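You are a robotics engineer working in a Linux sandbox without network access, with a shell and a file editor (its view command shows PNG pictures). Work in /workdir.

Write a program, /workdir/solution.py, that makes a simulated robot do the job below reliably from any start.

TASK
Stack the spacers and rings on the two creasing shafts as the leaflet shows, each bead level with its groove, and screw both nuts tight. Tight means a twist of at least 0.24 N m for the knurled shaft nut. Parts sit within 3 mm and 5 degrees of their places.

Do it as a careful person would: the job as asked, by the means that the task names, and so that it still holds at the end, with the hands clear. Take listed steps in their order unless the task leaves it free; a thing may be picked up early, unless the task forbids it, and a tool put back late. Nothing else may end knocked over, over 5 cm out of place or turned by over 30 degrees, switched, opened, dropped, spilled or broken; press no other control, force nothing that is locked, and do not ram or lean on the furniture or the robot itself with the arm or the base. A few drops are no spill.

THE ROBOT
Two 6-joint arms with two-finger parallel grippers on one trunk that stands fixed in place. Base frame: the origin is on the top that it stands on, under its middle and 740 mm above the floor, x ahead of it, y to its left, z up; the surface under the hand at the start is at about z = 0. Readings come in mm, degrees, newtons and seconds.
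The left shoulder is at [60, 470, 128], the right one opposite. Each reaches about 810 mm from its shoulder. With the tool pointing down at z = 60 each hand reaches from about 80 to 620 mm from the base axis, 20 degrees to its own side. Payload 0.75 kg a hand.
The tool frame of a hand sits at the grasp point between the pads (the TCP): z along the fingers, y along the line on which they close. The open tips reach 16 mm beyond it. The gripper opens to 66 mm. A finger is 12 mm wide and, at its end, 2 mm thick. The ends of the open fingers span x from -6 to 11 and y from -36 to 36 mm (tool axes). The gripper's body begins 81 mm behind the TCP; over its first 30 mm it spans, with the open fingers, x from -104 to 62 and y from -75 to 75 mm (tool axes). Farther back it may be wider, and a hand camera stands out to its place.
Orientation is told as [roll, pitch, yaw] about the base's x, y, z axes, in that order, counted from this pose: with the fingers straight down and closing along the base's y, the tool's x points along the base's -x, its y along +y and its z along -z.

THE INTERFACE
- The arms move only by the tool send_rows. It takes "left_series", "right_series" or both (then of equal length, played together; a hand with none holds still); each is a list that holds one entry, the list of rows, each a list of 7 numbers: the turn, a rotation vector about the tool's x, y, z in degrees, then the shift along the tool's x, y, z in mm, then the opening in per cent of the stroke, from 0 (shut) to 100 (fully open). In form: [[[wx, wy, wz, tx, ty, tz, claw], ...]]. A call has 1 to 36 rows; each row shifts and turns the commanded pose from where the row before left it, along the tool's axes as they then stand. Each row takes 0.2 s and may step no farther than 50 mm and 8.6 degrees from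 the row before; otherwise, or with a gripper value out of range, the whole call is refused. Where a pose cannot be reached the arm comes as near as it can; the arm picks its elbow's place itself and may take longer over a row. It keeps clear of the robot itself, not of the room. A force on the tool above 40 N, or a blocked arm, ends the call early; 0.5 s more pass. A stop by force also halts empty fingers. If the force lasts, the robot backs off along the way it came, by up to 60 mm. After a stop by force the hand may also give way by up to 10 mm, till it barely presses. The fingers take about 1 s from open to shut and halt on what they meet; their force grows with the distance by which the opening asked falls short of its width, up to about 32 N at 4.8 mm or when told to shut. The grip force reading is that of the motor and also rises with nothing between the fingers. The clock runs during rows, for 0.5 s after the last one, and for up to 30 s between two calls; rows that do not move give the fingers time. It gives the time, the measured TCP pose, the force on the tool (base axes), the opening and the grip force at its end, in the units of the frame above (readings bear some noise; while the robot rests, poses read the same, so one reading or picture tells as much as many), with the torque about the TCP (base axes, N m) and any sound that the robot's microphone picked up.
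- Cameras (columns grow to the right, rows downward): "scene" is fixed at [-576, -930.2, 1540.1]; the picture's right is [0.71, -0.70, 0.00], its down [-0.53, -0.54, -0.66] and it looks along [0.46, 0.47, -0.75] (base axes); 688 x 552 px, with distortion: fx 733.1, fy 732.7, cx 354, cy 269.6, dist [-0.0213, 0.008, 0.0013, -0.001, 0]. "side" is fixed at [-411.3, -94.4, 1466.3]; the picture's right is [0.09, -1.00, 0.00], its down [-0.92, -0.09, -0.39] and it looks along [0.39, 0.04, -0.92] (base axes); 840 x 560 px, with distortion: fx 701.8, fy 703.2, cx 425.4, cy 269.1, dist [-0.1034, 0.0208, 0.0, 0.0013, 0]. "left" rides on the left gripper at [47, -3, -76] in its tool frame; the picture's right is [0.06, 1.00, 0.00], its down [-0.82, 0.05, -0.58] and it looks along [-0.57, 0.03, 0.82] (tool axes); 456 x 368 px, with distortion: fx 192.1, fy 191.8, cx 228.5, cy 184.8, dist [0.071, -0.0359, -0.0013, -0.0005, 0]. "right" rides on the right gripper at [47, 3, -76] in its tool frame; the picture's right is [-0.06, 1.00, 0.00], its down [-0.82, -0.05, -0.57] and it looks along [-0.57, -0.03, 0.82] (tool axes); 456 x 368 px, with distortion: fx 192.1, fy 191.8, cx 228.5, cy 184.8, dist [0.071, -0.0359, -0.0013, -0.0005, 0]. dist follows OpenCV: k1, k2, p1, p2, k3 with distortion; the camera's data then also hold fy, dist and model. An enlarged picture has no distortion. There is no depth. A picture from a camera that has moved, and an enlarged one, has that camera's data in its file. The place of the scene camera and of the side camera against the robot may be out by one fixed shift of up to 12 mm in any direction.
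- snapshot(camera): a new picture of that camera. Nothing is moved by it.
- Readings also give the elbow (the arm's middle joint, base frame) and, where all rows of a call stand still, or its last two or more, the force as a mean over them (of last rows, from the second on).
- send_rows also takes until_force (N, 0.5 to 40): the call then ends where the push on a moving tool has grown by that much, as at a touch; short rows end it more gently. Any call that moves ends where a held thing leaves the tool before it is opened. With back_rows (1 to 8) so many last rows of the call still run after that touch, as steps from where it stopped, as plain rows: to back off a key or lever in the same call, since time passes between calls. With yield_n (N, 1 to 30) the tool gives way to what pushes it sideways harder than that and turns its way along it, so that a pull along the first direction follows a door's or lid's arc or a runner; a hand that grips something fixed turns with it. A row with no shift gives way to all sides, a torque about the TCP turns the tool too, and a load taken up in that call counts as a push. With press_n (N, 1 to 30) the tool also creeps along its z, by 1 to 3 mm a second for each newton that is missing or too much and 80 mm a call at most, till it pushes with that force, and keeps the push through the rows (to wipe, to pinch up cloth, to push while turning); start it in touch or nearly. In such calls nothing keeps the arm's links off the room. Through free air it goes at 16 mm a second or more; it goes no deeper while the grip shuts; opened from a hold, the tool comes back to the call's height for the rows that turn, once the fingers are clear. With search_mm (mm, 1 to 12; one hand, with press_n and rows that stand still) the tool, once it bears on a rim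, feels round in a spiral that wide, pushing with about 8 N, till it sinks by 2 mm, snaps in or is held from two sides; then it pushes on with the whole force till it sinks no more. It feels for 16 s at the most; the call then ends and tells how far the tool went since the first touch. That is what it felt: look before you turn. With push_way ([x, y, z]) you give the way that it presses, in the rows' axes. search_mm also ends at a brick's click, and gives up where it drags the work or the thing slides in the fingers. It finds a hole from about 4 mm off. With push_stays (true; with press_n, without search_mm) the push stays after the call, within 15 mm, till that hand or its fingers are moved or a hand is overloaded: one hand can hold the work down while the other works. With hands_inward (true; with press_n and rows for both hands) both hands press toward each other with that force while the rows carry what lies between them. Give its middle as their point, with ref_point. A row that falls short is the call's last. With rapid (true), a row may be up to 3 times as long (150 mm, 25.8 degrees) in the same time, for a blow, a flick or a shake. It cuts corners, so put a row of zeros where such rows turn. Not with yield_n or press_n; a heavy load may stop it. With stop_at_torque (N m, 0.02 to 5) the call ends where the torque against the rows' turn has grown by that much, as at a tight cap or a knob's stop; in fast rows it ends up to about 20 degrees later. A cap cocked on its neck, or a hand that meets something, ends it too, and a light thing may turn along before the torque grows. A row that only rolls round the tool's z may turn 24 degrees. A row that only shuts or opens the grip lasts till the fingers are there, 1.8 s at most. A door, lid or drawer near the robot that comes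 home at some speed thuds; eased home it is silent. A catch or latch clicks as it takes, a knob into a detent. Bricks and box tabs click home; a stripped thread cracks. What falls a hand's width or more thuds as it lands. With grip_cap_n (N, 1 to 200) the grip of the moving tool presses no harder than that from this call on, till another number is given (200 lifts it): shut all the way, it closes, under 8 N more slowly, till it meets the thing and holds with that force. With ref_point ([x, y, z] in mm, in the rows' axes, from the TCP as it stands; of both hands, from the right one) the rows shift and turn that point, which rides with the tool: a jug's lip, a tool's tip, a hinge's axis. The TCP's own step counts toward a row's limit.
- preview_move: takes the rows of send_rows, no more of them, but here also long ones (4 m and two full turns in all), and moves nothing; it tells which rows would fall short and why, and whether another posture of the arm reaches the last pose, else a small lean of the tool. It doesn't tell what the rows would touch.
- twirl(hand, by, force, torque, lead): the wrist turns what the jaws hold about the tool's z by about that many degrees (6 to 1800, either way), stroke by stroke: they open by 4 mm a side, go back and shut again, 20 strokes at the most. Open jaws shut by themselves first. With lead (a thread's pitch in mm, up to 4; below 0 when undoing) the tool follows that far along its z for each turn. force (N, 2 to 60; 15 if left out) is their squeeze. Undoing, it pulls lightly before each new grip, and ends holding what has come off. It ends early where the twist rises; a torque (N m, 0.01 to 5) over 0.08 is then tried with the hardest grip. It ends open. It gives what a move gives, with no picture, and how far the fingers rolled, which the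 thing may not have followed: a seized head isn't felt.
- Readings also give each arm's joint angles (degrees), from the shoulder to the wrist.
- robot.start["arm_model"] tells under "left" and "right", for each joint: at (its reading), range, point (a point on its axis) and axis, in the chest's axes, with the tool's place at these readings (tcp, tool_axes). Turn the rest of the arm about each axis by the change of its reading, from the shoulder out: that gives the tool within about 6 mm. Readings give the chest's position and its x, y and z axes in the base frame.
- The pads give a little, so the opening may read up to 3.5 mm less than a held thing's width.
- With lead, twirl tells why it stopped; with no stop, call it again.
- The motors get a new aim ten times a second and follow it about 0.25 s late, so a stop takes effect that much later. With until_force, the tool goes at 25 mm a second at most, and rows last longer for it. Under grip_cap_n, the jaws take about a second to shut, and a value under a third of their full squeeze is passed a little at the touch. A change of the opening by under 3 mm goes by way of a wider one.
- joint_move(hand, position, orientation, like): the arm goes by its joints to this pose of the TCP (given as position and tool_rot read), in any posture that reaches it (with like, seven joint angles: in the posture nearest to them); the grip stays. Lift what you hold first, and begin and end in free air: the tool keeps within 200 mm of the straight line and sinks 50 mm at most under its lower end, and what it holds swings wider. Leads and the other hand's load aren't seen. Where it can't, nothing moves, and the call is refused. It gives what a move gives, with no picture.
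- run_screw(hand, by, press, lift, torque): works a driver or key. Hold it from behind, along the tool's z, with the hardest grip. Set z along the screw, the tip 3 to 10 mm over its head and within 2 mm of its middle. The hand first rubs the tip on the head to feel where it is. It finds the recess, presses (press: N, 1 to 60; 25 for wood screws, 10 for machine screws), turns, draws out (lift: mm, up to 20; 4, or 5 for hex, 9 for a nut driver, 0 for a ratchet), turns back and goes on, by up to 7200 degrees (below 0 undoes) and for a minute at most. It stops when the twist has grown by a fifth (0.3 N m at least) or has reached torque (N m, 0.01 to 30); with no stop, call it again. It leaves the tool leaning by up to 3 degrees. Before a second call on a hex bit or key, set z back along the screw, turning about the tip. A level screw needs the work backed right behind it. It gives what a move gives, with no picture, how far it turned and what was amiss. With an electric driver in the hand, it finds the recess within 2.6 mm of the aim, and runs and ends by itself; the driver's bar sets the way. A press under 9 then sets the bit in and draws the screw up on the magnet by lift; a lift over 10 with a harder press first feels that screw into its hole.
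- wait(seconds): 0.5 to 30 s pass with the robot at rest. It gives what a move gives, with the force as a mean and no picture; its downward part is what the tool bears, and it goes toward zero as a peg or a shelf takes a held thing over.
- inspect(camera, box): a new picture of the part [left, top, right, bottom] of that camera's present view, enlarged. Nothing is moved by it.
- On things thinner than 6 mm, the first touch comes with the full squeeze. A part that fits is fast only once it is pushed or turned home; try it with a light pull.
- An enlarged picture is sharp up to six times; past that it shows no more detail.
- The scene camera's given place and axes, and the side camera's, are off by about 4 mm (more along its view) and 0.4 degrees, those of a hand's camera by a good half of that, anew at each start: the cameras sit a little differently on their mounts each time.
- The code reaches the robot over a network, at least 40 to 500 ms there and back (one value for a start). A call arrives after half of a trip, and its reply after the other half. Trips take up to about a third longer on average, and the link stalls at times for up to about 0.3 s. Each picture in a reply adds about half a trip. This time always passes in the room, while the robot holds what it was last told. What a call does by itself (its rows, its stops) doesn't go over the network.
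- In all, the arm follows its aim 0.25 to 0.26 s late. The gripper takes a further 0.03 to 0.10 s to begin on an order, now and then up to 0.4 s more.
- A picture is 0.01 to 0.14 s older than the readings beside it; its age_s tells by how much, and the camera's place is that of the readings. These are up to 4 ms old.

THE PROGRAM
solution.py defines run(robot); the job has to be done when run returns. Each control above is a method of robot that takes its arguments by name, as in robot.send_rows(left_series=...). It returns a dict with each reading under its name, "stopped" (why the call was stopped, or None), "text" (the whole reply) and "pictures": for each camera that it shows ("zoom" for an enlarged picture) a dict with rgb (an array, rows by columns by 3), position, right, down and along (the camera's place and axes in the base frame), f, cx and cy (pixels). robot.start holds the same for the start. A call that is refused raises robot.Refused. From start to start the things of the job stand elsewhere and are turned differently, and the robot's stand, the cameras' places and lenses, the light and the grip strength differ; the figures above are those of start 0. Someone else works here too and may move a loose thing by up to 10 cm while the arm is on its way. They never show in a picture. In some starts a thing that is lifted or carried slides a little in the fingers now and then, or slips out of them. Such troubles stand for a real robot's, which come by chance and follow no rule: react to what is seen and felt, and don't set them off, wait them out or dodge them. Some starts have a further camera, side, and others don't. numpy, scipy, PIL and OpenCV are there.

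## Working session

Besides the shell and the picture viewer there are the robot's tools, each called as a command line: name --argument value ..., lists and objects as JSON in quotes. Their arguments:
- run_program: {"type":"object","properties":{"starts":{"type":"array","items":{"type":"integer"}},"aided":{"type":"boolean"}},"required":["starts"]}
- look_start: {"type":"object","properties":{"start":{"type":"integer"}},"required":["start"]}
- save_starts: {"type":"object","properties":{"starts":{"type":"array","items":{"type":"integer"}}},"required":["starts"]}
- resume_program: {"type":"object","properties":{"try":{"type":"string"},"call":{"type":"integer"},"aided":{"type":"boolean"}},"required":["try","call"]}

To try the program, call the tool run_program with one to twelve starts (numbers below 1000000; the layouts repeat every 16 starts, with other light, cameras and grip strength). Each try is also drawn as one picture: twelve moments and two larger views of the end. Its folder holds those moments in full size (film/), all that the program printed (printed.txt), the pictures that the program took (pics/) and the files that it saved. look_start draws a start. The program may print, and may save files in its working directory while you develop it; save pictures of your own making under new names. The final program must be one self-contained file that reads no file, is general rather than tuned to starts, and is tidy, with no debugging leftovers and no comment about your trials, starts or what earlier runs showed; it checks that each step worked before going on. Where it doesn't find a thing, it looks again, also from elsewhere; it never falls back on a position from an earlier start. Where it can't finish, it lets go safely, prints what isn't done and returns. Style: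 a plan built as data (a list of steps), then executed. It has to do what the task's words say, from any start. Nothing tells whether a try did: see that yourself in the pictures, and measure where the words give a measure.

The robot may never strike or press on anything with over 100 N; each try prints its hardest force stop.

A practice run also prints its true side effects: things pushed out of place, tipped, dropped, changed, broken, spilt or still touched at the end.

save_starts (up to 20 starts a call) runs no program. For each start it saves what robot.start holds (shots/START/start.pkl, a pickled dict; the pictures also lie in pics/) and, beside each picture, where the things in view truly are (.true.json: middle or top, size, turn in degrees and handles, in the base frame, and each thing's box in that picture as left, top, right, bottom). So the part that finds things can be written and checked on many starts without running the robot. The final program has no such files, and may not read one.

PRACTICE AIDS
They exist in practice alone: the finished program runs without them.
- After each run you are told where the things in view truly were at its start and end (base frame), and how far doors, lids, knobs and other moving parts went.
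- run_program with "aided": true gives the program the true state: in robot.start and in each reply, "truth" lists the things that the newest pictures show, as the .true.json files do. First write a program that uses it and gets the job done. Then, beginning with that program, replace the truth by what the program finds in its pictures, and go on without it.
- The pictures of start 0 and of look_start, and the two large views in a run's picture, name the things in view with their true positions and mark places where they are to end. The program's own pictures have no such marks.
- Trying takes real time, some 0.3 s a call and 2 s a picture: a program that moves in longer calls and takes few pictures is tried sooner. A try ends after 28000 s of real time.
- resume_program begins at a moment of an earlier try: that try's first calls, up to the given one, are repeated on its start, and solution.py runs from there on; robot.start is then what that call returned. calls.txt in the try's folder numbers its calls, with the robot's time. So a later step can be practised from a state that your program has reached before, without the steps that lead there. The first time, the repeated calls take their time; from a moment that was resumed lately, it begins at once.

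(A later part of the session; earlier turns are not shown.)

View /workdir/runs/011_start0/film.png

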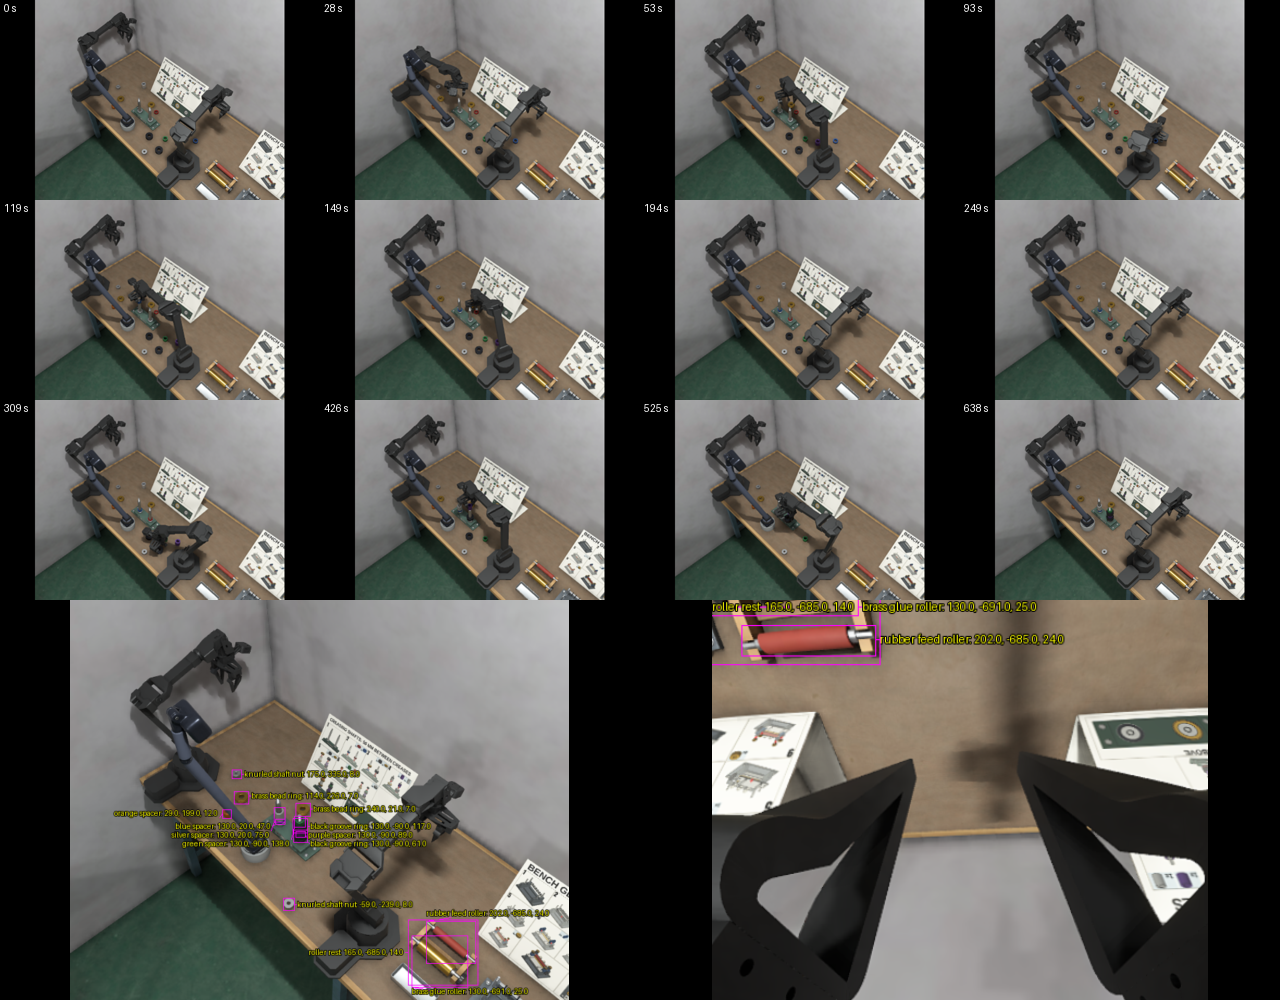

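```bash
cd /workdir; ls; wc -l src/*.py exp/*.py dev/*.py; cat build.sh; cat src/a_geom.py src/b_vision.py
```

```text
__pycache__
build.sh
dev
exp
pics
runs
shots
solution.py
src
start0
   73 src/a_geom.py
  285 src/b_vision.py
  189 src/c_things.py
  226 src/d_arm.py
  201 src/e_room.py
  322 src/f_job.py
   54 exp/dbg.py
   32 exp/e1.py
   23 exp/e2.py
   24 exp/e3.py
   17 exp/e4.py
   26 dev/armkin.py
   53 dev/ba.py
   48 dev/calib.py
   14 dev/cam.py
   25 dev/common.py
   13 dev/kin.py
   23 dev/lay.py
   11 dev/mast.py
    0 dev/short.py
   20 dev/show.py
   25 dev/sil.py
   10 dev/t1.py
   22 dev/t2.py
    8 dev/t3.py
    9 dev/t4.py
   39 dev/t5.py
   33 dev/t6.py
   24 dev/t7.py
   22 dev/tplan.py
 1871 total
#!/bin/bash
# usage: build.sh [main file]
cd /workdir; cat src/[a-y]_*.py ${1:-src/z_main.py} > solution.py; python3 -m py_compile solution.py && wc -l solution.py
import time

import cv2
import numpy as np
from scipy import ndimage, optimize

# ---------------------------------------------------------------- rigid motions

UP = np.array([0.0, 0.0, 1.0])
DOWNWARD = np.diag([-1.0, 1.0, -1.0])


def unit(v):
    return v / np.linalg.norm(v, axis=-1, keepdims=True)


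def turn(vector):
    """Rotation matrix of a rotation vector in degrees."""
    return cv2.Rodrigues(np.radians(np.asarray(vector, float)))[0]


def turn_of(matrix):
    """Rotation vector, in degrees, of a rotation matrix."""
    return np.degrees(cv2.Rodrigues(np.ascontiguousarray(matrix))[0].ravel())


def squared_up(axes):
    u, _, vt = np.linalg.svd(axes)
    return u @ vt


def frame(place=(0, 0, 0), axes=None):
    pose = np.eye(4)
    pose[:3, 3] = place
    if axes is not None:
        pose[:3, :3] = axes
    return pose


def nudge(step):
    """Pose of a step given as three turns in degrees and three shifts."""
    return frame(step[3:], turn(step[:3]))


def step_of(pose):
    return np.r_[turn_of(pose[:3, :3]), pose[:3, 3]]


def inverse(pose):
    return frame(-pose[:3, :3].T @ pose[:3, 3], pose[:3, :3].T)


def carry(pose, points):
    return np.asarray(points, float) @ pose[:3, :3].T + pose[:3, 3]


def from_angles(roll, pitch, yaw):
    return turn([0, 0, yaw]) @ turn([0, pitch, 0]) @ turn([roll, 0, 0]) @ DOWNWARD


def swing(a, b):
    """The shortest rotation that takes direction a to direction b."""
    axis = np.cross(a, b)
    size = np.linalg.norm(axis)
    if size < 1e-9:
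        return np.eye(3)
    return turn(axis / size * np.degrees(np.arctan2(size, a @ b)))


def angle_between(a, b):
    return float(np.degrees(np.arccos(np.clip(unit(a) @ unit(b), -1, 1))))


# ---------------------------------------------------------------- pictures and shape fitting

class View:
    """An enlarged (distortion-free) picture, its camera pose and its edge strengths."""

    def __init__(self, picture, pose=None):
        self.rgb = np.asarray(picture["rgb"])
        self.f = float(picture["f"])
        self.centre = np.array([picture["cx"], picture["cy"]], float)
        self.size = np.array(self.rgb.shape[1::-1])
        self.pose = camera_pose(picture) if pose is None else pose
        self.hidden = np.zeros(self.rgb.shape[:2], np.uint8)
        self.slopes = {}

    @property
    def place(self):
        return self.pose[:3, 3]

    def project(self, points):
        local = carry(inverse(self.pose), points)
        return local[..., :2] / np.maximum(local[..., 2:], 1.0) * self.f + self.centre

    def rays(self, pixels):
        flat = (np.asarray(pixels, float) - self.centre) / self.f
        return np.concatenate([flat, np.ones_like(flat[..., :1])], -1) @ self.pose[:3, :3].T

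    def on_level(self, pixels, z):
        rays = self.rays(pixels)
        return self.place + rays * ((z - self.place[2]) / rays[..., 2:])

    def shows(self, pixels, margin=2):
        inside = np.all((pixels > margin) & (pixels < self.size - 1 - margin), -1)
        at = np.clip(np.round(pixels), 0, self.size - 1).astype(int)
        return inside & (self.hidden[at[..., 1], at[..., 0]] == 0)

    def hide(self, points, margin=2.0):
        """Leave out the part of the picture that the hull of these points covers."""
        hull = cv2.convexHull(np.clip(self.project(points), -5000, 5000).astype(np.int32))
        cv2.fillConvexPoly(self.hidden, hull, 1)
        cv2.polylines(self.hidden, [hull], True, 1, max(1, int(2 * margin * self.f / 180)))

    def slope(self, blur):
        """Colour structure tensor (xx, xy, yy) of the picture at a blur in pixels."""
        if blur not in self.slopes:
            colour = cv2.GaussianBlur(shades(self.rgb), (0, 0), blur)
            gx = cv2.Sobel(colour, cv2.CV_32F, 1, 0, scale=(blur + 0.5) / 4)
            gy = cv2.Sobel(colour, cv2.CV_32F, 0, 1, scale=(blur + 0.5) / 4)
            self.slopes[blur] = np.dstack([(gx * gx).sum(2), (gx * gy).sum(2), (gy * gy).sum(2)])
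        return self.slopes[blur]

    def edge_strength(self, pixels, normals, blur):
        """Contrast across the given normals, at pixels of shape (points, samples, 2)."""
        tensor = sample(self.slope(blur), pixels)
        nx, ny = normals[:, None, 0], normals[:, None, 1]
        across = tensor[..., 0] * nx * nx + 2 * tensor[..., 1] * nx * ny + tensor[..., 2] * ny * ny
        along = tensor[..., 0] + tensor[..., 2] - across
        return np.sqrt(np.maximum(across - 3 * along, 0))


def camera_pose(picture):
    axes = np.column_stack([picture["right"], picture["down"], picture["along"]])
    return frame(picture["position"], squared_up(axes))


class Lens:
    """Tells which box of a camera's plain picture shows given points."""

    def __init__(self, picture):
        self.size = np.array(picture["rgb"].shape[1::-1], float)
        self.f, self.centre = picture["f"], np.array([picture["cx"], picture["cy"]])
        self.bend = picture.get("dist", (0.0,))[0]

    def box(self, local=None):
        """A box of the picture's own proportions round points in the camera's frame, or all of it."""
        middle, half = self.size / 2, self.size / 2
        if local is not None:
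            flat = np.clip(local[:, :2] / np.maximum(local[:, 2:], 1.0), -1.3, 1.3)
            pixels = flat * (1 + self.bend * (flat * flat).sum(1, keepdims=True)) * self.f + self.centre
            half = half * np.clip((np.ptp(pixels, axis=0) / self.size).max(), 1 / 6, 1)
            middle = np.clip((pixels.min(0) + pixels.max(0)) / 2, half, self.size - half)
        return [int(round(value)) for value in (*(middle - half), *(middle + half))]


def shades(rgb):
    """Log brightness and two colour opponents, all little affected by shadow and exposure."""
    log = np.log(rgb.astype(np.float32) + 25)
    r, g, b = log[..., 0], log[..., 1], log[..., 2]
    return np.dstack([(r + g + b) / 3, 1.6 * (r - g), 0.6 * (r + g - 2 * b)])


def sample(image, pixels):
    pixels = np.asarray(pixels, np.float32)
    return cv2.remap(image, pixels[..., 0], pixels[..., 1], cv2.INTER_LINEAR)


class Shape:
    """Edges of a rigid thing made of upright tubes and boxes, in its own frame."""

    def __init__(self):
        self.points, self.tangents, self.weights = np.zeros((0, 3)), np.zeros((0, 3)), np.zeros(0)
        self.tubes, self.boxes, self.flanks = [], [], []

    def edge(self, points, tangents, weight):
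        self.points = np.vstack([self.points, points])
        self.tangents = np.vstack([self.tangents, tangents])
        self.weights = np.r_[self.weights, np.full(len(points), float(weight))]

    def circle(self, xy, z, radius, count, weight=1.0):
        a = (np.arange(count) + 0.5) * 2 * np.pi / count
        c, s = np.cos(a), np.sin(a)
        self.edge(np.c_[xy[0] + radius * c, xy[1] + radius * s, z + 0 * a], np.c_[-s, c, 0 * a], weight)

    def line(self, a, b, count, weight=1.0):
        a, b = np.array(a, float), np.array(b, float)
        share = (np.arange(count)[:, None] + 0.5) / count
        self.edge(a + share * (b - a), np.tile(unit(b - a), (count, 1)), weight)

    def rectangle(self, half, z, gap, weight=1.0):
        corners = [(half[0] * i, half[1] * j, z) for i, j in ((1, 1), (-1, 1), (-1, -1), (1, -1))]
        for a, b in zip(corners, corners[1:] + corners[:1]):
            self.line(a, b, int(np.linalg.norm(np.subtract(a, b)) / gap), weight)

    def tube(self, xy, z0, z1, radius, bore=0.0, flank=0):
        self.tubes.append((np.array(xy, float), z0, z1, radius, bore))
        if flank:
            self.flanks.append((np.array(xy, float), z0, z1, radius, flank))

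    def outline(self, eye):
        """All edge points for this eye point, and which of them the shape itself leaves in sight."""
        points, tangents, weights = [self.points], [self.tangents], [self.weights]
        for xy, z0, z1, radius, count in self.flanks:
            away = eye[:2] - xy
            spread = np.arccos(min(1.0, radius / np.linalg.norm(away)))
            z = z0 + (z1 - z0) * (np.arange(count) + 0.5) / count
            for a in np.arctan2(away[1], away[0]) + np.array([spread, -spread]):
                points.append(np.c_[np.tile(xy + radius * np.array([np.cos(a), np.sin(a)]), (count, 1)), z])
                tangents.append(np.tile(UP, (count, 1)))
                weights.append(np.ones(count))
        points = np.vstack(points)
        return points, np.vstack(tangents), np.concatenate(weights), ~self.blocks(points, eye)

    def blocks(self, points, eye, skin=0.35):
        """Whether the lines from the points to the eye pass through the shape."""
        way = eye - points
        way[np.abs(way) < 1e-9] = 1e-9
        blocked = np.zeros(len(points), bool)

        def slab(axis, low, high):
            a, b = (low + skin - points[:, axis]) / way[:, axis], (high - skin - points[:, axis]) / way[:, axis]
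            return np.minimum(a, b), np.maximum(a, b)

        def barrel(xy, radius):
            off, flat = points[:, :2] - xy, way[:, :2]
            a, b = (flat * flat).sum(1), (off * flat).sum(1)
            root = np.sqrt(np.maximum(b * b - a * ((off * off).sum(1) - radius ** 2), 0))
            return (-b - root) / a, (-b + root) / a

        for xy, z0, z1, radius, bore in self.tubes:
            (a, b), (c, d) = slab(2, z0, z1), barrel(xy, radius - skin)
            enter, leave = np.maximum(np.maximum(a, c), 0), np.minimum(np.minimum(b, d), 1)
            hit = enter < leave
            if bore:
                c, d = barrel(xy, bore + skin)
                hit &= (enter < c) | (leave > d)
            blocked |= hit
        for low, high in self.boxes:
            spans = np.array([slab(i, low[i], high[i]) for i in range(3)])
            blocked |= np.maximum(spans[:, 0].max(0), 0) < np.minimum(spans[:, 1].min(0), 1)
        return blocked


def edges_in(view, shape, pose):
    """The shape's edge points that the view shows: local points, pixels, normals, weights."""
    points, tangents, weights, free = shape.outline(carry(inverse(pose), view.place))
    pixels = view.project(carry(pose, points))
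    run = view.project(carry(pose, points + 0.1 * tangents)) - pixels + 1e-9
    keep = free & view.shows(pixels)
    return points[keep], pixels[keep], unit(run[keep] @ [[0, 1], [-1, 0]]), weights[keep]


CLEAR_EDGE = 0.06


def edge_offsets(view, pixels, normals, reach):
    """For each point, the way along its normal to the likeliest edge, and how clear that is."""
    steps = np.linspace(-reach, reach, int(4 * reach) + 1)
    strength = view.edge_strength(pixels[:, None] + steps[:, None] * normals[:, None], normals, 0.7)
    before, here, after = strength[:, :-2], strength[:, 1:-1], strength[:, 2:]
    clear = here ** 2 / (here ** 2 + CLEAR_EDGE ** 2) * ((here >= before) & (here > after))
    best = (clear * here ** 0.3 * np.exp(-2 * (steps[1:-1] / reach) ** 2)).argmax(1)
    at = np.arange(len(best)), best
    bend = np.minimum(before[at] - 2 * here[at] + after[at], -1e-9)
    between = np.clip(0.5 * (before[at] - after[at]) / bend, -0.5, 0.5)
    return steps[best + 1] + between * (steps[1] - steps[0]), clear[at]


class Fit:
    def __init__(self, pose, score, count, sureness):
        self.pose, self.score, self.count, self.sureness = pose, score, count, sureness


def fit_shape(views, shape, pose, doubt, expected=None, reaches=(6, 4, 3, 2, 2)):
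    """Draws the shape onto the edges in the views.

    doubt is the spread (six steps in the shape's frame) or the covariance of the expected pose.
    The fit's score is the share of the shape's visible edges that the pictures bear out.
    """
    expected = pose if expected is None else expected
    doubt = np.asarray(doubt, float)
    prior = np.diag(doubt ** -2.0) if doubt.ndim == 1 else np.linalg.inv(doubt)
    score, count, sureness = 0.0, 0, np.zeros((6, 6))
    for reach in reaches:
        found = []
        for view in views:
            points, pixels, normals, weights = edges_in(view, shape, pose)
            if len(points):
                offsets, clear = edge_offsets(view, pixels, normals, reach * max(1.0, view.f / 500))
                found.append((view, points, pixels + offsets[:, None] * normals, normals, weights, clear))
        if not found:
            return Fit(pose, 0.0, 0, sureness)
        for _ in range(3):
            sureness, pull, borne, total = np.zeros((6, 6)), np.zeros(6), 0.0, 0.0
            for view, points, targets, normals, weights, clear in found:
                relative = inverse(view.pose) @ pose
                local = carry(relative, points)
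                flat = local[:, :2] / local[:, 2:]
                grain = max(1.0, view.f / 500)
                miss = ((targets - flat * view.f - view.centre) * normals).sum(1) / grain
                push = np.c_[normals, -(normals * flat).sum(1)] * view.f / grain / local[:, 2:] @ relative[:3, :3]
                rows = np.c_[np.radians(np.cross(points, push)), push]
                trust = weights * clear / (1 + (miss / (0.25 * reach)) ** 2) ** 2
                sureness += rows.T @ (rows * trust[:, None])
                pull += rows.T @ (trust * miss)
                borne += (weights * clear * np.exp(-0.5 * (miss / 0.9) ** 2)).sum()
                total += weights.sum()
            off = step_of(inverse(expected) @ pose)
            pose = pose @ nudge(np.linalg.solve(sureness + prior, pull - prior @ off))
        score, count = borne / total, sum(len(entry[1]) for entry in found)
    return Fit(pose, score, count, sureness)


def likely_poses(view, shape, poses, reach, keep=3, blur=1.5):
    """Slides the shape, in each of the poses, over the picture; gives the best matches as poses."""
    side = np.arange(-reach, reach + 0.1, 1.3 * blur)
    shifts = np.stack(np.meshgrid(side, side), -1).reshape(-1, 2)
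    found = []
    for pose in poses:
        _, pixels, normals, weights = edges_in(view, shape, pose)
        if len(pixels) < 10:
            continue
        thin = slice(None, None, 1 + len(pixels) // 160)
        at = pixels[thin, None] + shifts
        strength = view.edge_strength(at, normals[thin], blur)
        clear = strength / (strength + 2 * CLEAR_EDGE) * view.shows(at)
        match = (weights[thin] @ clear / weights[thin].sum()).reshape(len(side), -1)
        peaks = np.flatnonzero(match == ndimage.maximum_filter(match, 5))
        middle = pixels.mean(0)
        for peak in peaks[np.argsort(-match.flat[peaks])[:keep]]:
            found.append((match.flat[peak], pose, middle, shifts[peak]))
    best = []
    for _, pose, middle, shift in sorted(found, key=lambda entry: -entry[0])[:keep]:
        axes = swing(unit(view.rays(middle)), unit(view.rays(middle + shift)))
        best.append(frame(view.place - axes @ view.place, axes) @ pose)
    return best


def best_fit(view, shape, expected, doubt, slack, variants=()):
    """The best fit of a shape that may be slack mm, or one of the variants, off its expected pose."""
    middle = carry(expected, shape.points.mean(0))
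    per_mm = view.f / np.linalg.norm(middle - view.place)
    reach = slack * per_mm
    guesses = likely_poses(view, shape, [expected, *variants], reach, 3 + len(variants) // 3, max(1.5, reach / 24))
    first = float(np.clip(2 * per_mm, 4, 9))
    fits = [fit_shape([view], shape, guess, doubt, expected, (first, 0.7 * first, 3, 2, 2))
            for guess in [expected] + guesses]
    return max(fits, key=lambda fit: fit.score)


def spread_about(pivot, degrees, mm):
    """Covariance of a pose that may be turned about the pivot (given in its own frame) and shifted."""
    lever = np.eye(6)
    lever[3:, :3] = np.radians(np.cross(pivot, np.eye(3))).T
    return lever @ np.diag([degrees ** 2] * 3 + [mm ** 2] * 3) @ lever.T
```

```bash
cd /workdir; cat src/c_things.py src/d_arm.py
```

```text
# ---------------------------------------------------------------- the things and how to find them

class Kind:
    """A sort of part: sizes in mm, and its colour as two opponents against a neutral grey."""

    def __init__(self, height, radius, face, bore, tint):
        self.height, self.radius, self.face, self.bore = height, radius, face, bore
        self.tint = np.array(tint, float)
        self.shape = Shape()
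        self.add_to(self.shape, (0, 0), 0, 48)

    def add_to(self, shape, xy, foot, count):
        top = foot + self.height
        shape.circle(xy, top, self.face, count)
        shape.circle(xy, top, self.bore, count * 2 // 3)
        shape.circle(xy, foot, self.face, count, 0.3)
        shape.tube(xy, foot, top, self.face, self.bore, flank=self.height // 6)


KINDS = {
    "red spacer": Kind(10, 17.0, 16.8, 10.3, (1.17, 0.51)),
    "blue spacer": Kind(14, 17.0, 16.8, 10.3, (-0.39, -0.53)),
    "green spacer": Kind(20, 17.0, 16.8, 10.3, (-0.69, 0.11)),
    "orange spacer": Kind(24, 17.0, 16.8, 10.3, (0.63, 0.82)),
    "purple spacer": Kind(34, 17.0, 16.8, 10.3, (0.39, -0.38)),
    "silver spacer": Kind(42, 17.0, 16.8, 10.3, (0.0, 0.0)),
    "brass bead ring": Kind(14, 26.5, 24.8, 10.3, (0.31, 0.86)),
    "black groove ring": Kind(22, 25.0, 24.8, 10.3, (-0.02, -0.07)),
    "knurled nut": Kind(15, 18.0, 17.6, 6.2, (0.0, 0.0)),
}
NUT = "knurled nut"
BENCH_TINT = np.array([0.21, 0.27])

SHAFTS = {"bead": np.array([0.0, 55.1]), "groove": np.array([0.0, -55.1])}
COLLAR_TOP, SHOULDER, TIP = 39.7, 146.0, 168.7
PLATE, BLOCK = (35.7, 117.8, 7.6), (31.2, 87.8, 26.2)
BOARD = np.array([[0, 210, 2], [0, -210, 2], [148, -210, 259], [148, 210, 259]], float)


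def fixture_shape(stacks):
    """The bolted plate with its two shafts, and the parts named in stacks on them."""
    shape = Shape()
    for (x, y, z), weight in ((PLATE, 1.0), (BLOCK, 0.5)):
        shape.rectangle((x, y), z, 6, weight)
        shape.boxes.append(((-x, -y, -5), (x, y, z)))
    for xy in ((20, 103), (-20, 103), (20, -103), (-20, -103)):
        shape.circle(xy, 9.1, 7.05, 12)
    for shaft, xy in SHAFTS.items():
        shape.circle(xy, 39.4, 18.9, 28)
        shape.tube(xy, 20, 39.4, 18.9)
        level = COLLAR_TOP
        for name in stacks.get(shaft, ()):
            KINDS[name].add_to(shape, xy, level, 24)
            level += KINDS[name].height
        shape.tube(xy, 20, 141, 9.7)
        shape.tube(xy, 141, SHOULDER, 8.0)
        shape.tube(xy, SHOULDER, TIP, 5.0)
        if level < 134:
            shape.flanks.append((xy, level, 140, 9.73, int((140 - level) / 7)))
        shape.tube(xy, SHOULDER, 166, 5.8, flank=4)
        shape.circle(xy, TIP, 5.05, 20, 1.5)
    return shape


def leaflet_shape():
    shape = Shape()
    for a, b in zip(BOARD, np.roll(BOARD, 1, 0)):
        shape.line(a, b, 30)
    return shape


def grid(xs, ys, z=0.0):
    x, y = np.meshgrid(xs, ys, indexing="ij")
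    return np.stack([x, y, np.full(x.shape, float(z))], -1)


def neutral_shades(view):
    """The picture's shades, with the colour cast taken out by way of the brown bench top."""
    colour = shades(view.rgb)
    pixels = view.project(grid(np.arange(-40, 400, 12), np.arange(-440, 441, 12))).reshape(-1, 2)
    pixels = pixels[view.shows(pixels)]
    if len(pixels) > 20:
        seen = sample(colour, pixels[None])[0]
        brown = seen[np.linalg.norm(seen[:, 1:] - BENCH_TINT, axis=1) < 0.25]
        if len(brown) > 10:
            colour = colour - np.r_[np.median(brown[:, 0]), np.median(brown[:, 1:], 0) - BENCH_TINT]
    return colour.astype(np.float32)


def likeness(kind, colour, rgb):
    """How well each pixel's colour fits the kind, from 0 to 1. Glare washes a colour out."""
    tint = colour[..., 1:]
    size = np.linalg.norm(kind.tint)
    glare = np.clip((rgb.max(-1) - 225.0) / 25, 0, 1)
    share = np.clip(tint @ kind.tint / max(size, 0.2) ** 2, 0.55 * (1 - glare), 1.5)
    miss = np.linalg.norm(tint - share[..., None] * kind.tint, axis=-1) / (0.13 + 0.07 * size + 0.1 * glare)
    fits = np.exp(-0.5 * miss ** 4)
    if kind is KINDS["black groove ring"]:
        fits *= 1 - glare
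    return fits.astype(np.float32)


def find_on_bench(view, shape, mask, inside, outside, xs, ys, yaws):
    """Finds an upright thing by where the mask covers its inside points and not the outside ones."""
    places = grid(xs, ys).reshape(-1, 1, 3)
    mask = cv2.GaussianBlur(mask.astype(np.float32), (0, 0), 1.0)
    guesses = []
    for yaw in yaws:
        axes = turn([0, 0, yaw])
        cover = [sample(mask, view.project(places + points @ axes.T)).mean(1) for points in (inside, outside)]
        match = cover[0] - cover[1]
        guesses.append((match.max(), frame(places[match.argmax(), 0], axes)))
    fits = []
    for _, guess in sorted(guesses, key=lambda entry: -entry[0])[:3]:
        for pose in likely_poses(view, shape, [guess], 8, keep=2):
            fits.append(fit_shape([view], shape, pose, (0.4, 0.4, 10, 30, 30, 8), guess, (8, 6, 4, 3, 2, 2)))
    return max(fits, key=lambda fit: fit.score, default=None)


def find_fixture(view):
    green = neutral_shades(view)[..., 1] < -0.1
    inside = grid((-26, 0, 26), np.linspace(-108, 108, 11), 12).reshape(-1, 3)
    outside = np.vstack([grid((-52, 52), np.linspace(-108, 108, 7), 12).reshape(-1, 3),
                         grid((-26, 0, 26), (-134, 134), 12).reshape(-1, 3)])
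    return find_on_bench(view, fixture_shape({}), green, inside, outside,
                         np.arange(70, 330, 5), np.arange(-160, 161, 5), np.arange(-40, 41, 4))


def find_leaflet(view):
    colour = neutral_shades(view)
    white = (colour[..., 0] > 0.3) & (colour[..., 1] < 0.15)
    middle = BOARD.mean(0)
    rim = leaflet_shape().points[::2] - middle
    return find_on_bench(view, leaflet_shape(), white, middle + 0.93 * rim, middle + 1.07 * rim,
                         np.arange(250, 480, 8), np.arange(-260, 261, 8), np.arange(-24, 25, 3))


def face_likeness(view, kind, pose, fits):
    """Mean colour likeness over the part's top face."""
    face = Shape()
    for share in (0.3, 0.7):
        face.circle((0, 0), kind.height, kind.bore + share * (kind.face - kind.bore), 24)
    pixels = view.project(carry(pose, face.points))
    pixels = pixels[view.shows(pixels)]
    return float(sample(fits, pixels[None]).mean()) if len(pixels) >= 28 else 0.0


class Part:
    def __init__(self, name, pose, score):
        self.name, self.kind, self.pose, self.score = name, KINDS[name], pose, score
        self.reach, self.top = self.kind.radius, self.kind.height

    @property
    def place(self):
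        return self.pose[:3, 3]


def find_parts(view, middle, half, doubt=(0.4, 0.4, 0.1, 9, 9, 2)):
    """The parts that lie flat on the bench within half of middle, the surest first."""
    colour, cell = neutral_shades(view), 1.5
    xs, ys = (np.arange(m - h - 30, m + h + 30, cell) for m, h in zip(middle, half))
    spread = np.hypot(*np.mgrid[-24:25, -24:25]) * cell
    found = []
    for name, kind in KINDS.items():
        fits = likeness(kind, colour, view.rgb) * (view.hidden == 0)
        face = (spread > kind.bore) & (spread < kind.face)
        around = (spread > kind.radius + 2) & (spread < kind.radius + 9)
        kernel = (face / face.sum() - 0.7 * around / around.sum()).astype(np.float32)
        match = sum(share * cv2.filter2D(sample(fits, view.project(grid(xs, ys, z))), -1, kernel)
                    for z, share in ((kind.height, 0.6), (0, 0.4)))
        peaks = np.argwhere((match == ndimage.maximum_filter(match, 21)) & (match > 0.28))
        for i, j in sorted(peaks, key=lambda peak: -match[tuple(peak)])[:6]:
            guess = frame((xs[i], ys[j], 0))
            per_mm = view.f / np.linalg.norm(guess[:3, 3] - view.place)
            reaches = np.clip(np.array([3, 2, 1.2, 1.2]) * per_mm, 1.5, 6)
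            tries = [fit_shape([view], kind.shape, pose, doubt, guess, reaches)
                     for pose in likely_poses(view, kind.shape, [guess], 7 * per_mm + 2, 2, 1.0 + (per_mm > 1.2))]
            for fit in tries:
                found.append(Part(name, fit.pose, fit.score * face_likeness(view, kind, fit.pose, fits)))
    parts = []
    for part in sorted(found, key=lambda part: -part.score):
        top = view.project(part.place + part.kind.height * UP)
        width = 22 * view.f / np.linalg.norm(part.place - view.place)
        if part.score > 0.35 and all(np.linalg.norm(top - view.project(other.place + other.kind.height * UP)) > width
                                     for other in parts):
            parts.append(part)
    return parts


# ---------------------------------------------------------------- the arms

JOINTS = [0, 1, 3, 4, 5, 6]
PLAY = np.array([0.27, 1.1, 0.36, 0.27, 0.3, 0.14])   # how far each joint's aim can turn while friction holds it
SAG = np.array([0.0, -0.7, -0.4, 0.0, 0.0, 0.0])
LIKELY_ERRORS = np.array([2, 1.5, 1.5, 4, 4, 6, 9, 9, 3])
STROKE, WRIST = 66.0, 200.0


class Trouble(Exception):
    """A step did not work out."""


class Chain:
    """An arm's joints as the robot describes them."""

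    def __init__(self, model, chest):
        self.at = np.array(model["at"])[JOINTS]
        self.range = np.array(model["range"])[JOINTS]
        self.points = np.array(model["point"])[JOINTS] + chest
        self.axes = unit(np.array(model["axis"])[JOINTS])
        self.home = frame(np.array(model["tcp"]) + chest, squared_up(np.array(model["tool_axes"]).T))
        self.shoulder = self.points[1]

    def links(self, q):
        """The tool's pose, and each joint's point and axis."""
        pose, points, axes = np.eye(4), [], []
        for point, axis, angle in zip(self.points, self.axes, q - self.at):
            points.append(carry(pose, point))
            axes.append(pose[:3, :3] @ axis)
            rotation = turn(axis * angle)
            pose = pose @ frame(point - rotation @ point, rotation)
        return pose @ self.home, np.array(points), np.array(axes)

    def tool(self, q):
        return self.links(q)[0]

    def solve(self, pose, q):
        """The joint angles near q that bring the tool to the pose, or as near as they can."""
        q = np.array(q, float)
        for _ in range(25):
            now, points, axes = self.links(q)
            miss = np.r_[turn_of(pose[:3, :3] @ now[:3, :3].T), pose[:3, 3] - now[:3, 3]]
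            rates = np.vstack([axes.T, np.radians(np.cross(axes, now[:3, 3] - points)).T])
            step = np.linalg.solve(rates.T @ rates + 1e-4 * np.eye(6), rates.T @ miss)
            size = np.abs(step).max()
            q += step * min(1.0, 20 / max(size, 1e-9))
            if size < 2e-3:
                break
        return q


def finger_edges(width):
    shape = Shape()
    for k in (1, -1):
        near, far = (8.53, k * width / 2, 15.25), (-0.93, k * width / 2, 15.25)
        shape.line(near, far, 10, 2.0)
        shape.line(far, (-10.4, k * width / 2, -40), 30)
        shape.line((8.53, k * (width / 2 + 2.5), 15.25), (16.3, k * (width / 2 + 9.4), -15), 20)
    return shape


def finger_hull(width, k):
    corners = [(9, 0, 16), (9, 3, 16), (-1.5, 0, 16), (-1.5, 3, 16), (16.5, 0, -15), (16.5, 10, -15),
               (20, 0, -45), (-17, 0, -75), (20, 45, -45), (-17, 45, -75), (20, 70, -45)]
    return np.array([(x, k * (width / 2 + y), z) for x, y, z in corners])


class Arm:
    """One arm. Its poses are true ones: readings corrected by what its camera has shown."""

    def __init__(self, robot, name):
        self.robot, self.name = robot, name
        self.chain = Chain(robot.start["arm_model"][name], np.array(robot.start["chest position"]))
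        self.side = np.sign(self.chain.shoulder[1])
        self.lens = Lens(robot.start["pictures"][name])
        self.mount = inverse(self.reading_in(robot.start)) @ camera_pose(robot.start["pictures"][name])
        self.offsets, self.shift = np.zeros(6), np.zeros(3)
        self.remount, self.touchup = np.eye(4), np.eye(4)
        self.opening, self.sag, self.sightings = STROKE, SAG.copy(), []
        self.load, self.held = None, np.eye(4)
        self.read(robot.start)
        self.aim = self.q.copy()

    def reading_in(self, reply):
        return frame(reply[self.name + "_position"], from_angles(*reply[self.name + "_tool_rot"]))

    def read(self, reply):
        self.reading = self.reading_in(reply)
        self.q = self.chain.solve(self.reading, np.array(reply[self.name + "_joint angles"])[JOINTS])
        self.width = reply[self.name + "_gripper_width"]
        self.force = np.array(reply[self.name + "_force"])

    def resume(self, reply):
        """Take up a reply after which the robot aims for where the arm stands."""
        self.read(reply)
        self.aim = self.q.copy()

    def pose_at(self, q):
        return self.touchup @ frame(self.shift) @ self.chain.tool(q + self.offsets)

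    @property
    def pose(self):
        return self.pose_at(self.q)

    def joints_for(self, pose, near=None):
        near = self.q if near is None else near
        return self.chain.solve(frame(-self.shift) @ inverse(self.touchup) @ pose, near + self.offsets) - self.offsets

    def posture_for(self, pose):
        """The joint angles, elbow up, that reach the pose well within their ranges, or None."""
        out = pose[:3, 3] - WRIST * pose[:3, 2] - self.chain.shoulder
        heading = np.degrees(np.arctan2(out[1], out[0]))
        roll = (np.degrees(np.arctan2(-pose[0, 1], pose[1, 1])) - heading + 180) % 360 - 180
        q = self.joints_for(pose, np.array([-self.side * heading, 0, 100, 0, 75, self.side * roll]))
        reached = np.abs(step_of(inverse(self.pose_at(q)) @ pose)).max() < 0.1
        inside = np.all((q > self.chain.range[:, 0] + 6) & (q < self.chain.range[:, 1] - 6))
        return q if reached and inside and q[2] > 28 and q[4] > 18 else None

    def heading_to(self, place):
        out = place - self.chain.shoulder
        return np.degrees(np.arctan2(out[1], out[0]))

    def learn(self, sighting):
        """Fit the joints' offsets and the base's shift to all sightings of the fixture so far."""
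        self.sightings.append(sighting)

        def misses(errors):
            return np.concatenate([errors / LIKELY_ERRORS] + [
                weight @ step_of(fixture @ frame(errors[6:]) @ self.chain.tool(q + errors[:6]) @ seen)
                for q, fixture, seen, weight in self.sightings])

        errors = optimize.least_squares(misses, np.r_[self.offsets, self.shift], loss="soft_l1", f_scale=2,
                                        x_scale=LIKELY_ERRORS, xtol=1e-3, ftol=1e-3).x
        self.offsets, self.shift, self.touchup = errors[:6], errors[6:], np.eye(4)

    def find_mount(self):
        """Find from the open fingers how the camera truly sits on the hand; tells whether it worked."""
        view = self.look()
        view.hidden[:] = 0
        fit = fit_shape([view], finger_edges(self.width), self.pose, (0.25, 0.25, 0.25, 2, 2, 2), None,
                        (12, 8, 5, 3, 2, 2))
        if fit.score > 0.6:
            self.remount = inverse(fit.pose) @ self.pose @ self.remount
        return fit.score > 0.6

    def follow(self, path, **options):
        """Lead the joints along the path, each aimed ahead by its sag and friction."""
        lead, last, aims = self.aim - self.q - self.sag, self.q, []
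        for q in path:
            lead = np.clip(lead + 3 * (q - last), -PLAY / 2, PLAY / 2)
            aims.append(q + self.sag + lead)
            last = q
        before = self.q
        for first in range(0, len(aims), 35):
            batch = aims[first:first + 35]
            poses = [self.chain.tool(q) for q in [self.aim] + batch]
            rows = [[*step_of(inverse(a) @ b), 100 * self.opening / STROKE] for a, b in zip(poses, poses[1:])]
            reply = self.send(rows, **options)
            if reply["stopped"]:
                self.resume(reply)
                return reply
            self.aim = batch[-1]
        lag = self.aim - self.q
        slid = (np.abs(self.q - before) > 0.08) & (np.abs(lead) > 0.499 * PLAY)
        self.sag = np.where(slid, lag - lead, np.clip(self.sag, lag - PLAY / 2, lag + PLAY / 2))
        return reply

    def send(self, rows, **options):
        rows = [[round(float(value), 4) for value in row] for row in rows]
        reply = self.robot.send_rows(**{self.name + "_series": [rows]}, **options)
        self.read(reply)
        return reply

    def swing_path(self, start, goal):
        """Joint angles from start to goal, easing in and out, in steps that a row can take."""
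        poses = [self.chain.tool(q) for q in np.linspace(start, goal, 9)]
        steps = np.array([step_of(inverse(a) @ b) for a, b in zip(poses, poses[1:])])
        rows = 8 * max(np.linalg.norm(steps[:, :3], axis=1).max() / 7, np.linalg.norm(steps[:, 3:], axis=1).max() / 36)
        return [start + share * (goal - start) for share in eased(rows)]

    def swing_to(self, goal):
        return self.follow(self.swing_path(self.q, goal))

    def slide(self, pose, pace=20.0, **options):
        """Move the tool straight to the pose, at most pace mm a row."""
        start, path = self.pose, [self.q]
        spin, way = turn_of(start[:3, :3].T @ pose[:3, :3]), pose[:3, 3] - start[:3, 3]
        for share in eased(max(np.linalg.norm(way) / pace, np.linalg.norm(spin) / 6)):
            between = frame(start[:3, 3] + share * way, start[:3, :3] @ turn(share * spin))
            path.append(self.joints_for(between, path[-1]))
        return self.follow(path[1:], **options)

    def settle(self, pose, within=0.9, tries=6):
        """Creep up on the pose until the readings agree with it; tells whether they do."""
        for _ in range(tries):
            miss = step_of(inverse(self.pose) @ pose)
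            if np.linalg.norm(miss[3:]) < within and np.linalg.norm(miss[:3]) < within:
                return True
            if self.slide(pose, 8)["stopped"]:
                break
        return False

    def set_opening(self, width):
        self.opening = float(np.clip(width, 0, STROKE))
        return self.send([[0, 0, 0, 0, 0, 0, 100 * self.opening / STROKE]])

    def look(self, points=None):
        """A picture from the hand, narrowed to the given points, with the fingers left out."""
        pose = self.pose
        local = None if points is None else carry(inverse(pose @ self.remount @ self.mount), points)
        picture = self.robot.inspect(camera=self.name, box=self.lens.box(local))["pictures"]["zoom"]
        view = View(picture, pose @ self.remount @ inverse(self.reading) @ camera_pose(picture))
        for k in (1, -1):
            view.hide(carry(pose, finger_hull(self.width, k)), 1.0)
        return view


def eased(rows):
    """Shares of a way that takes this many rows at full pace, with a soft start and end."""
    if rows <= 0.5:
        return np.ones(1)
    pace = np.r_[0.4, np.ones(int(np.ceil(rows)) - 1), 0.5, 0.15]
    return np.cumsum(pace) / pace.sum()
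```

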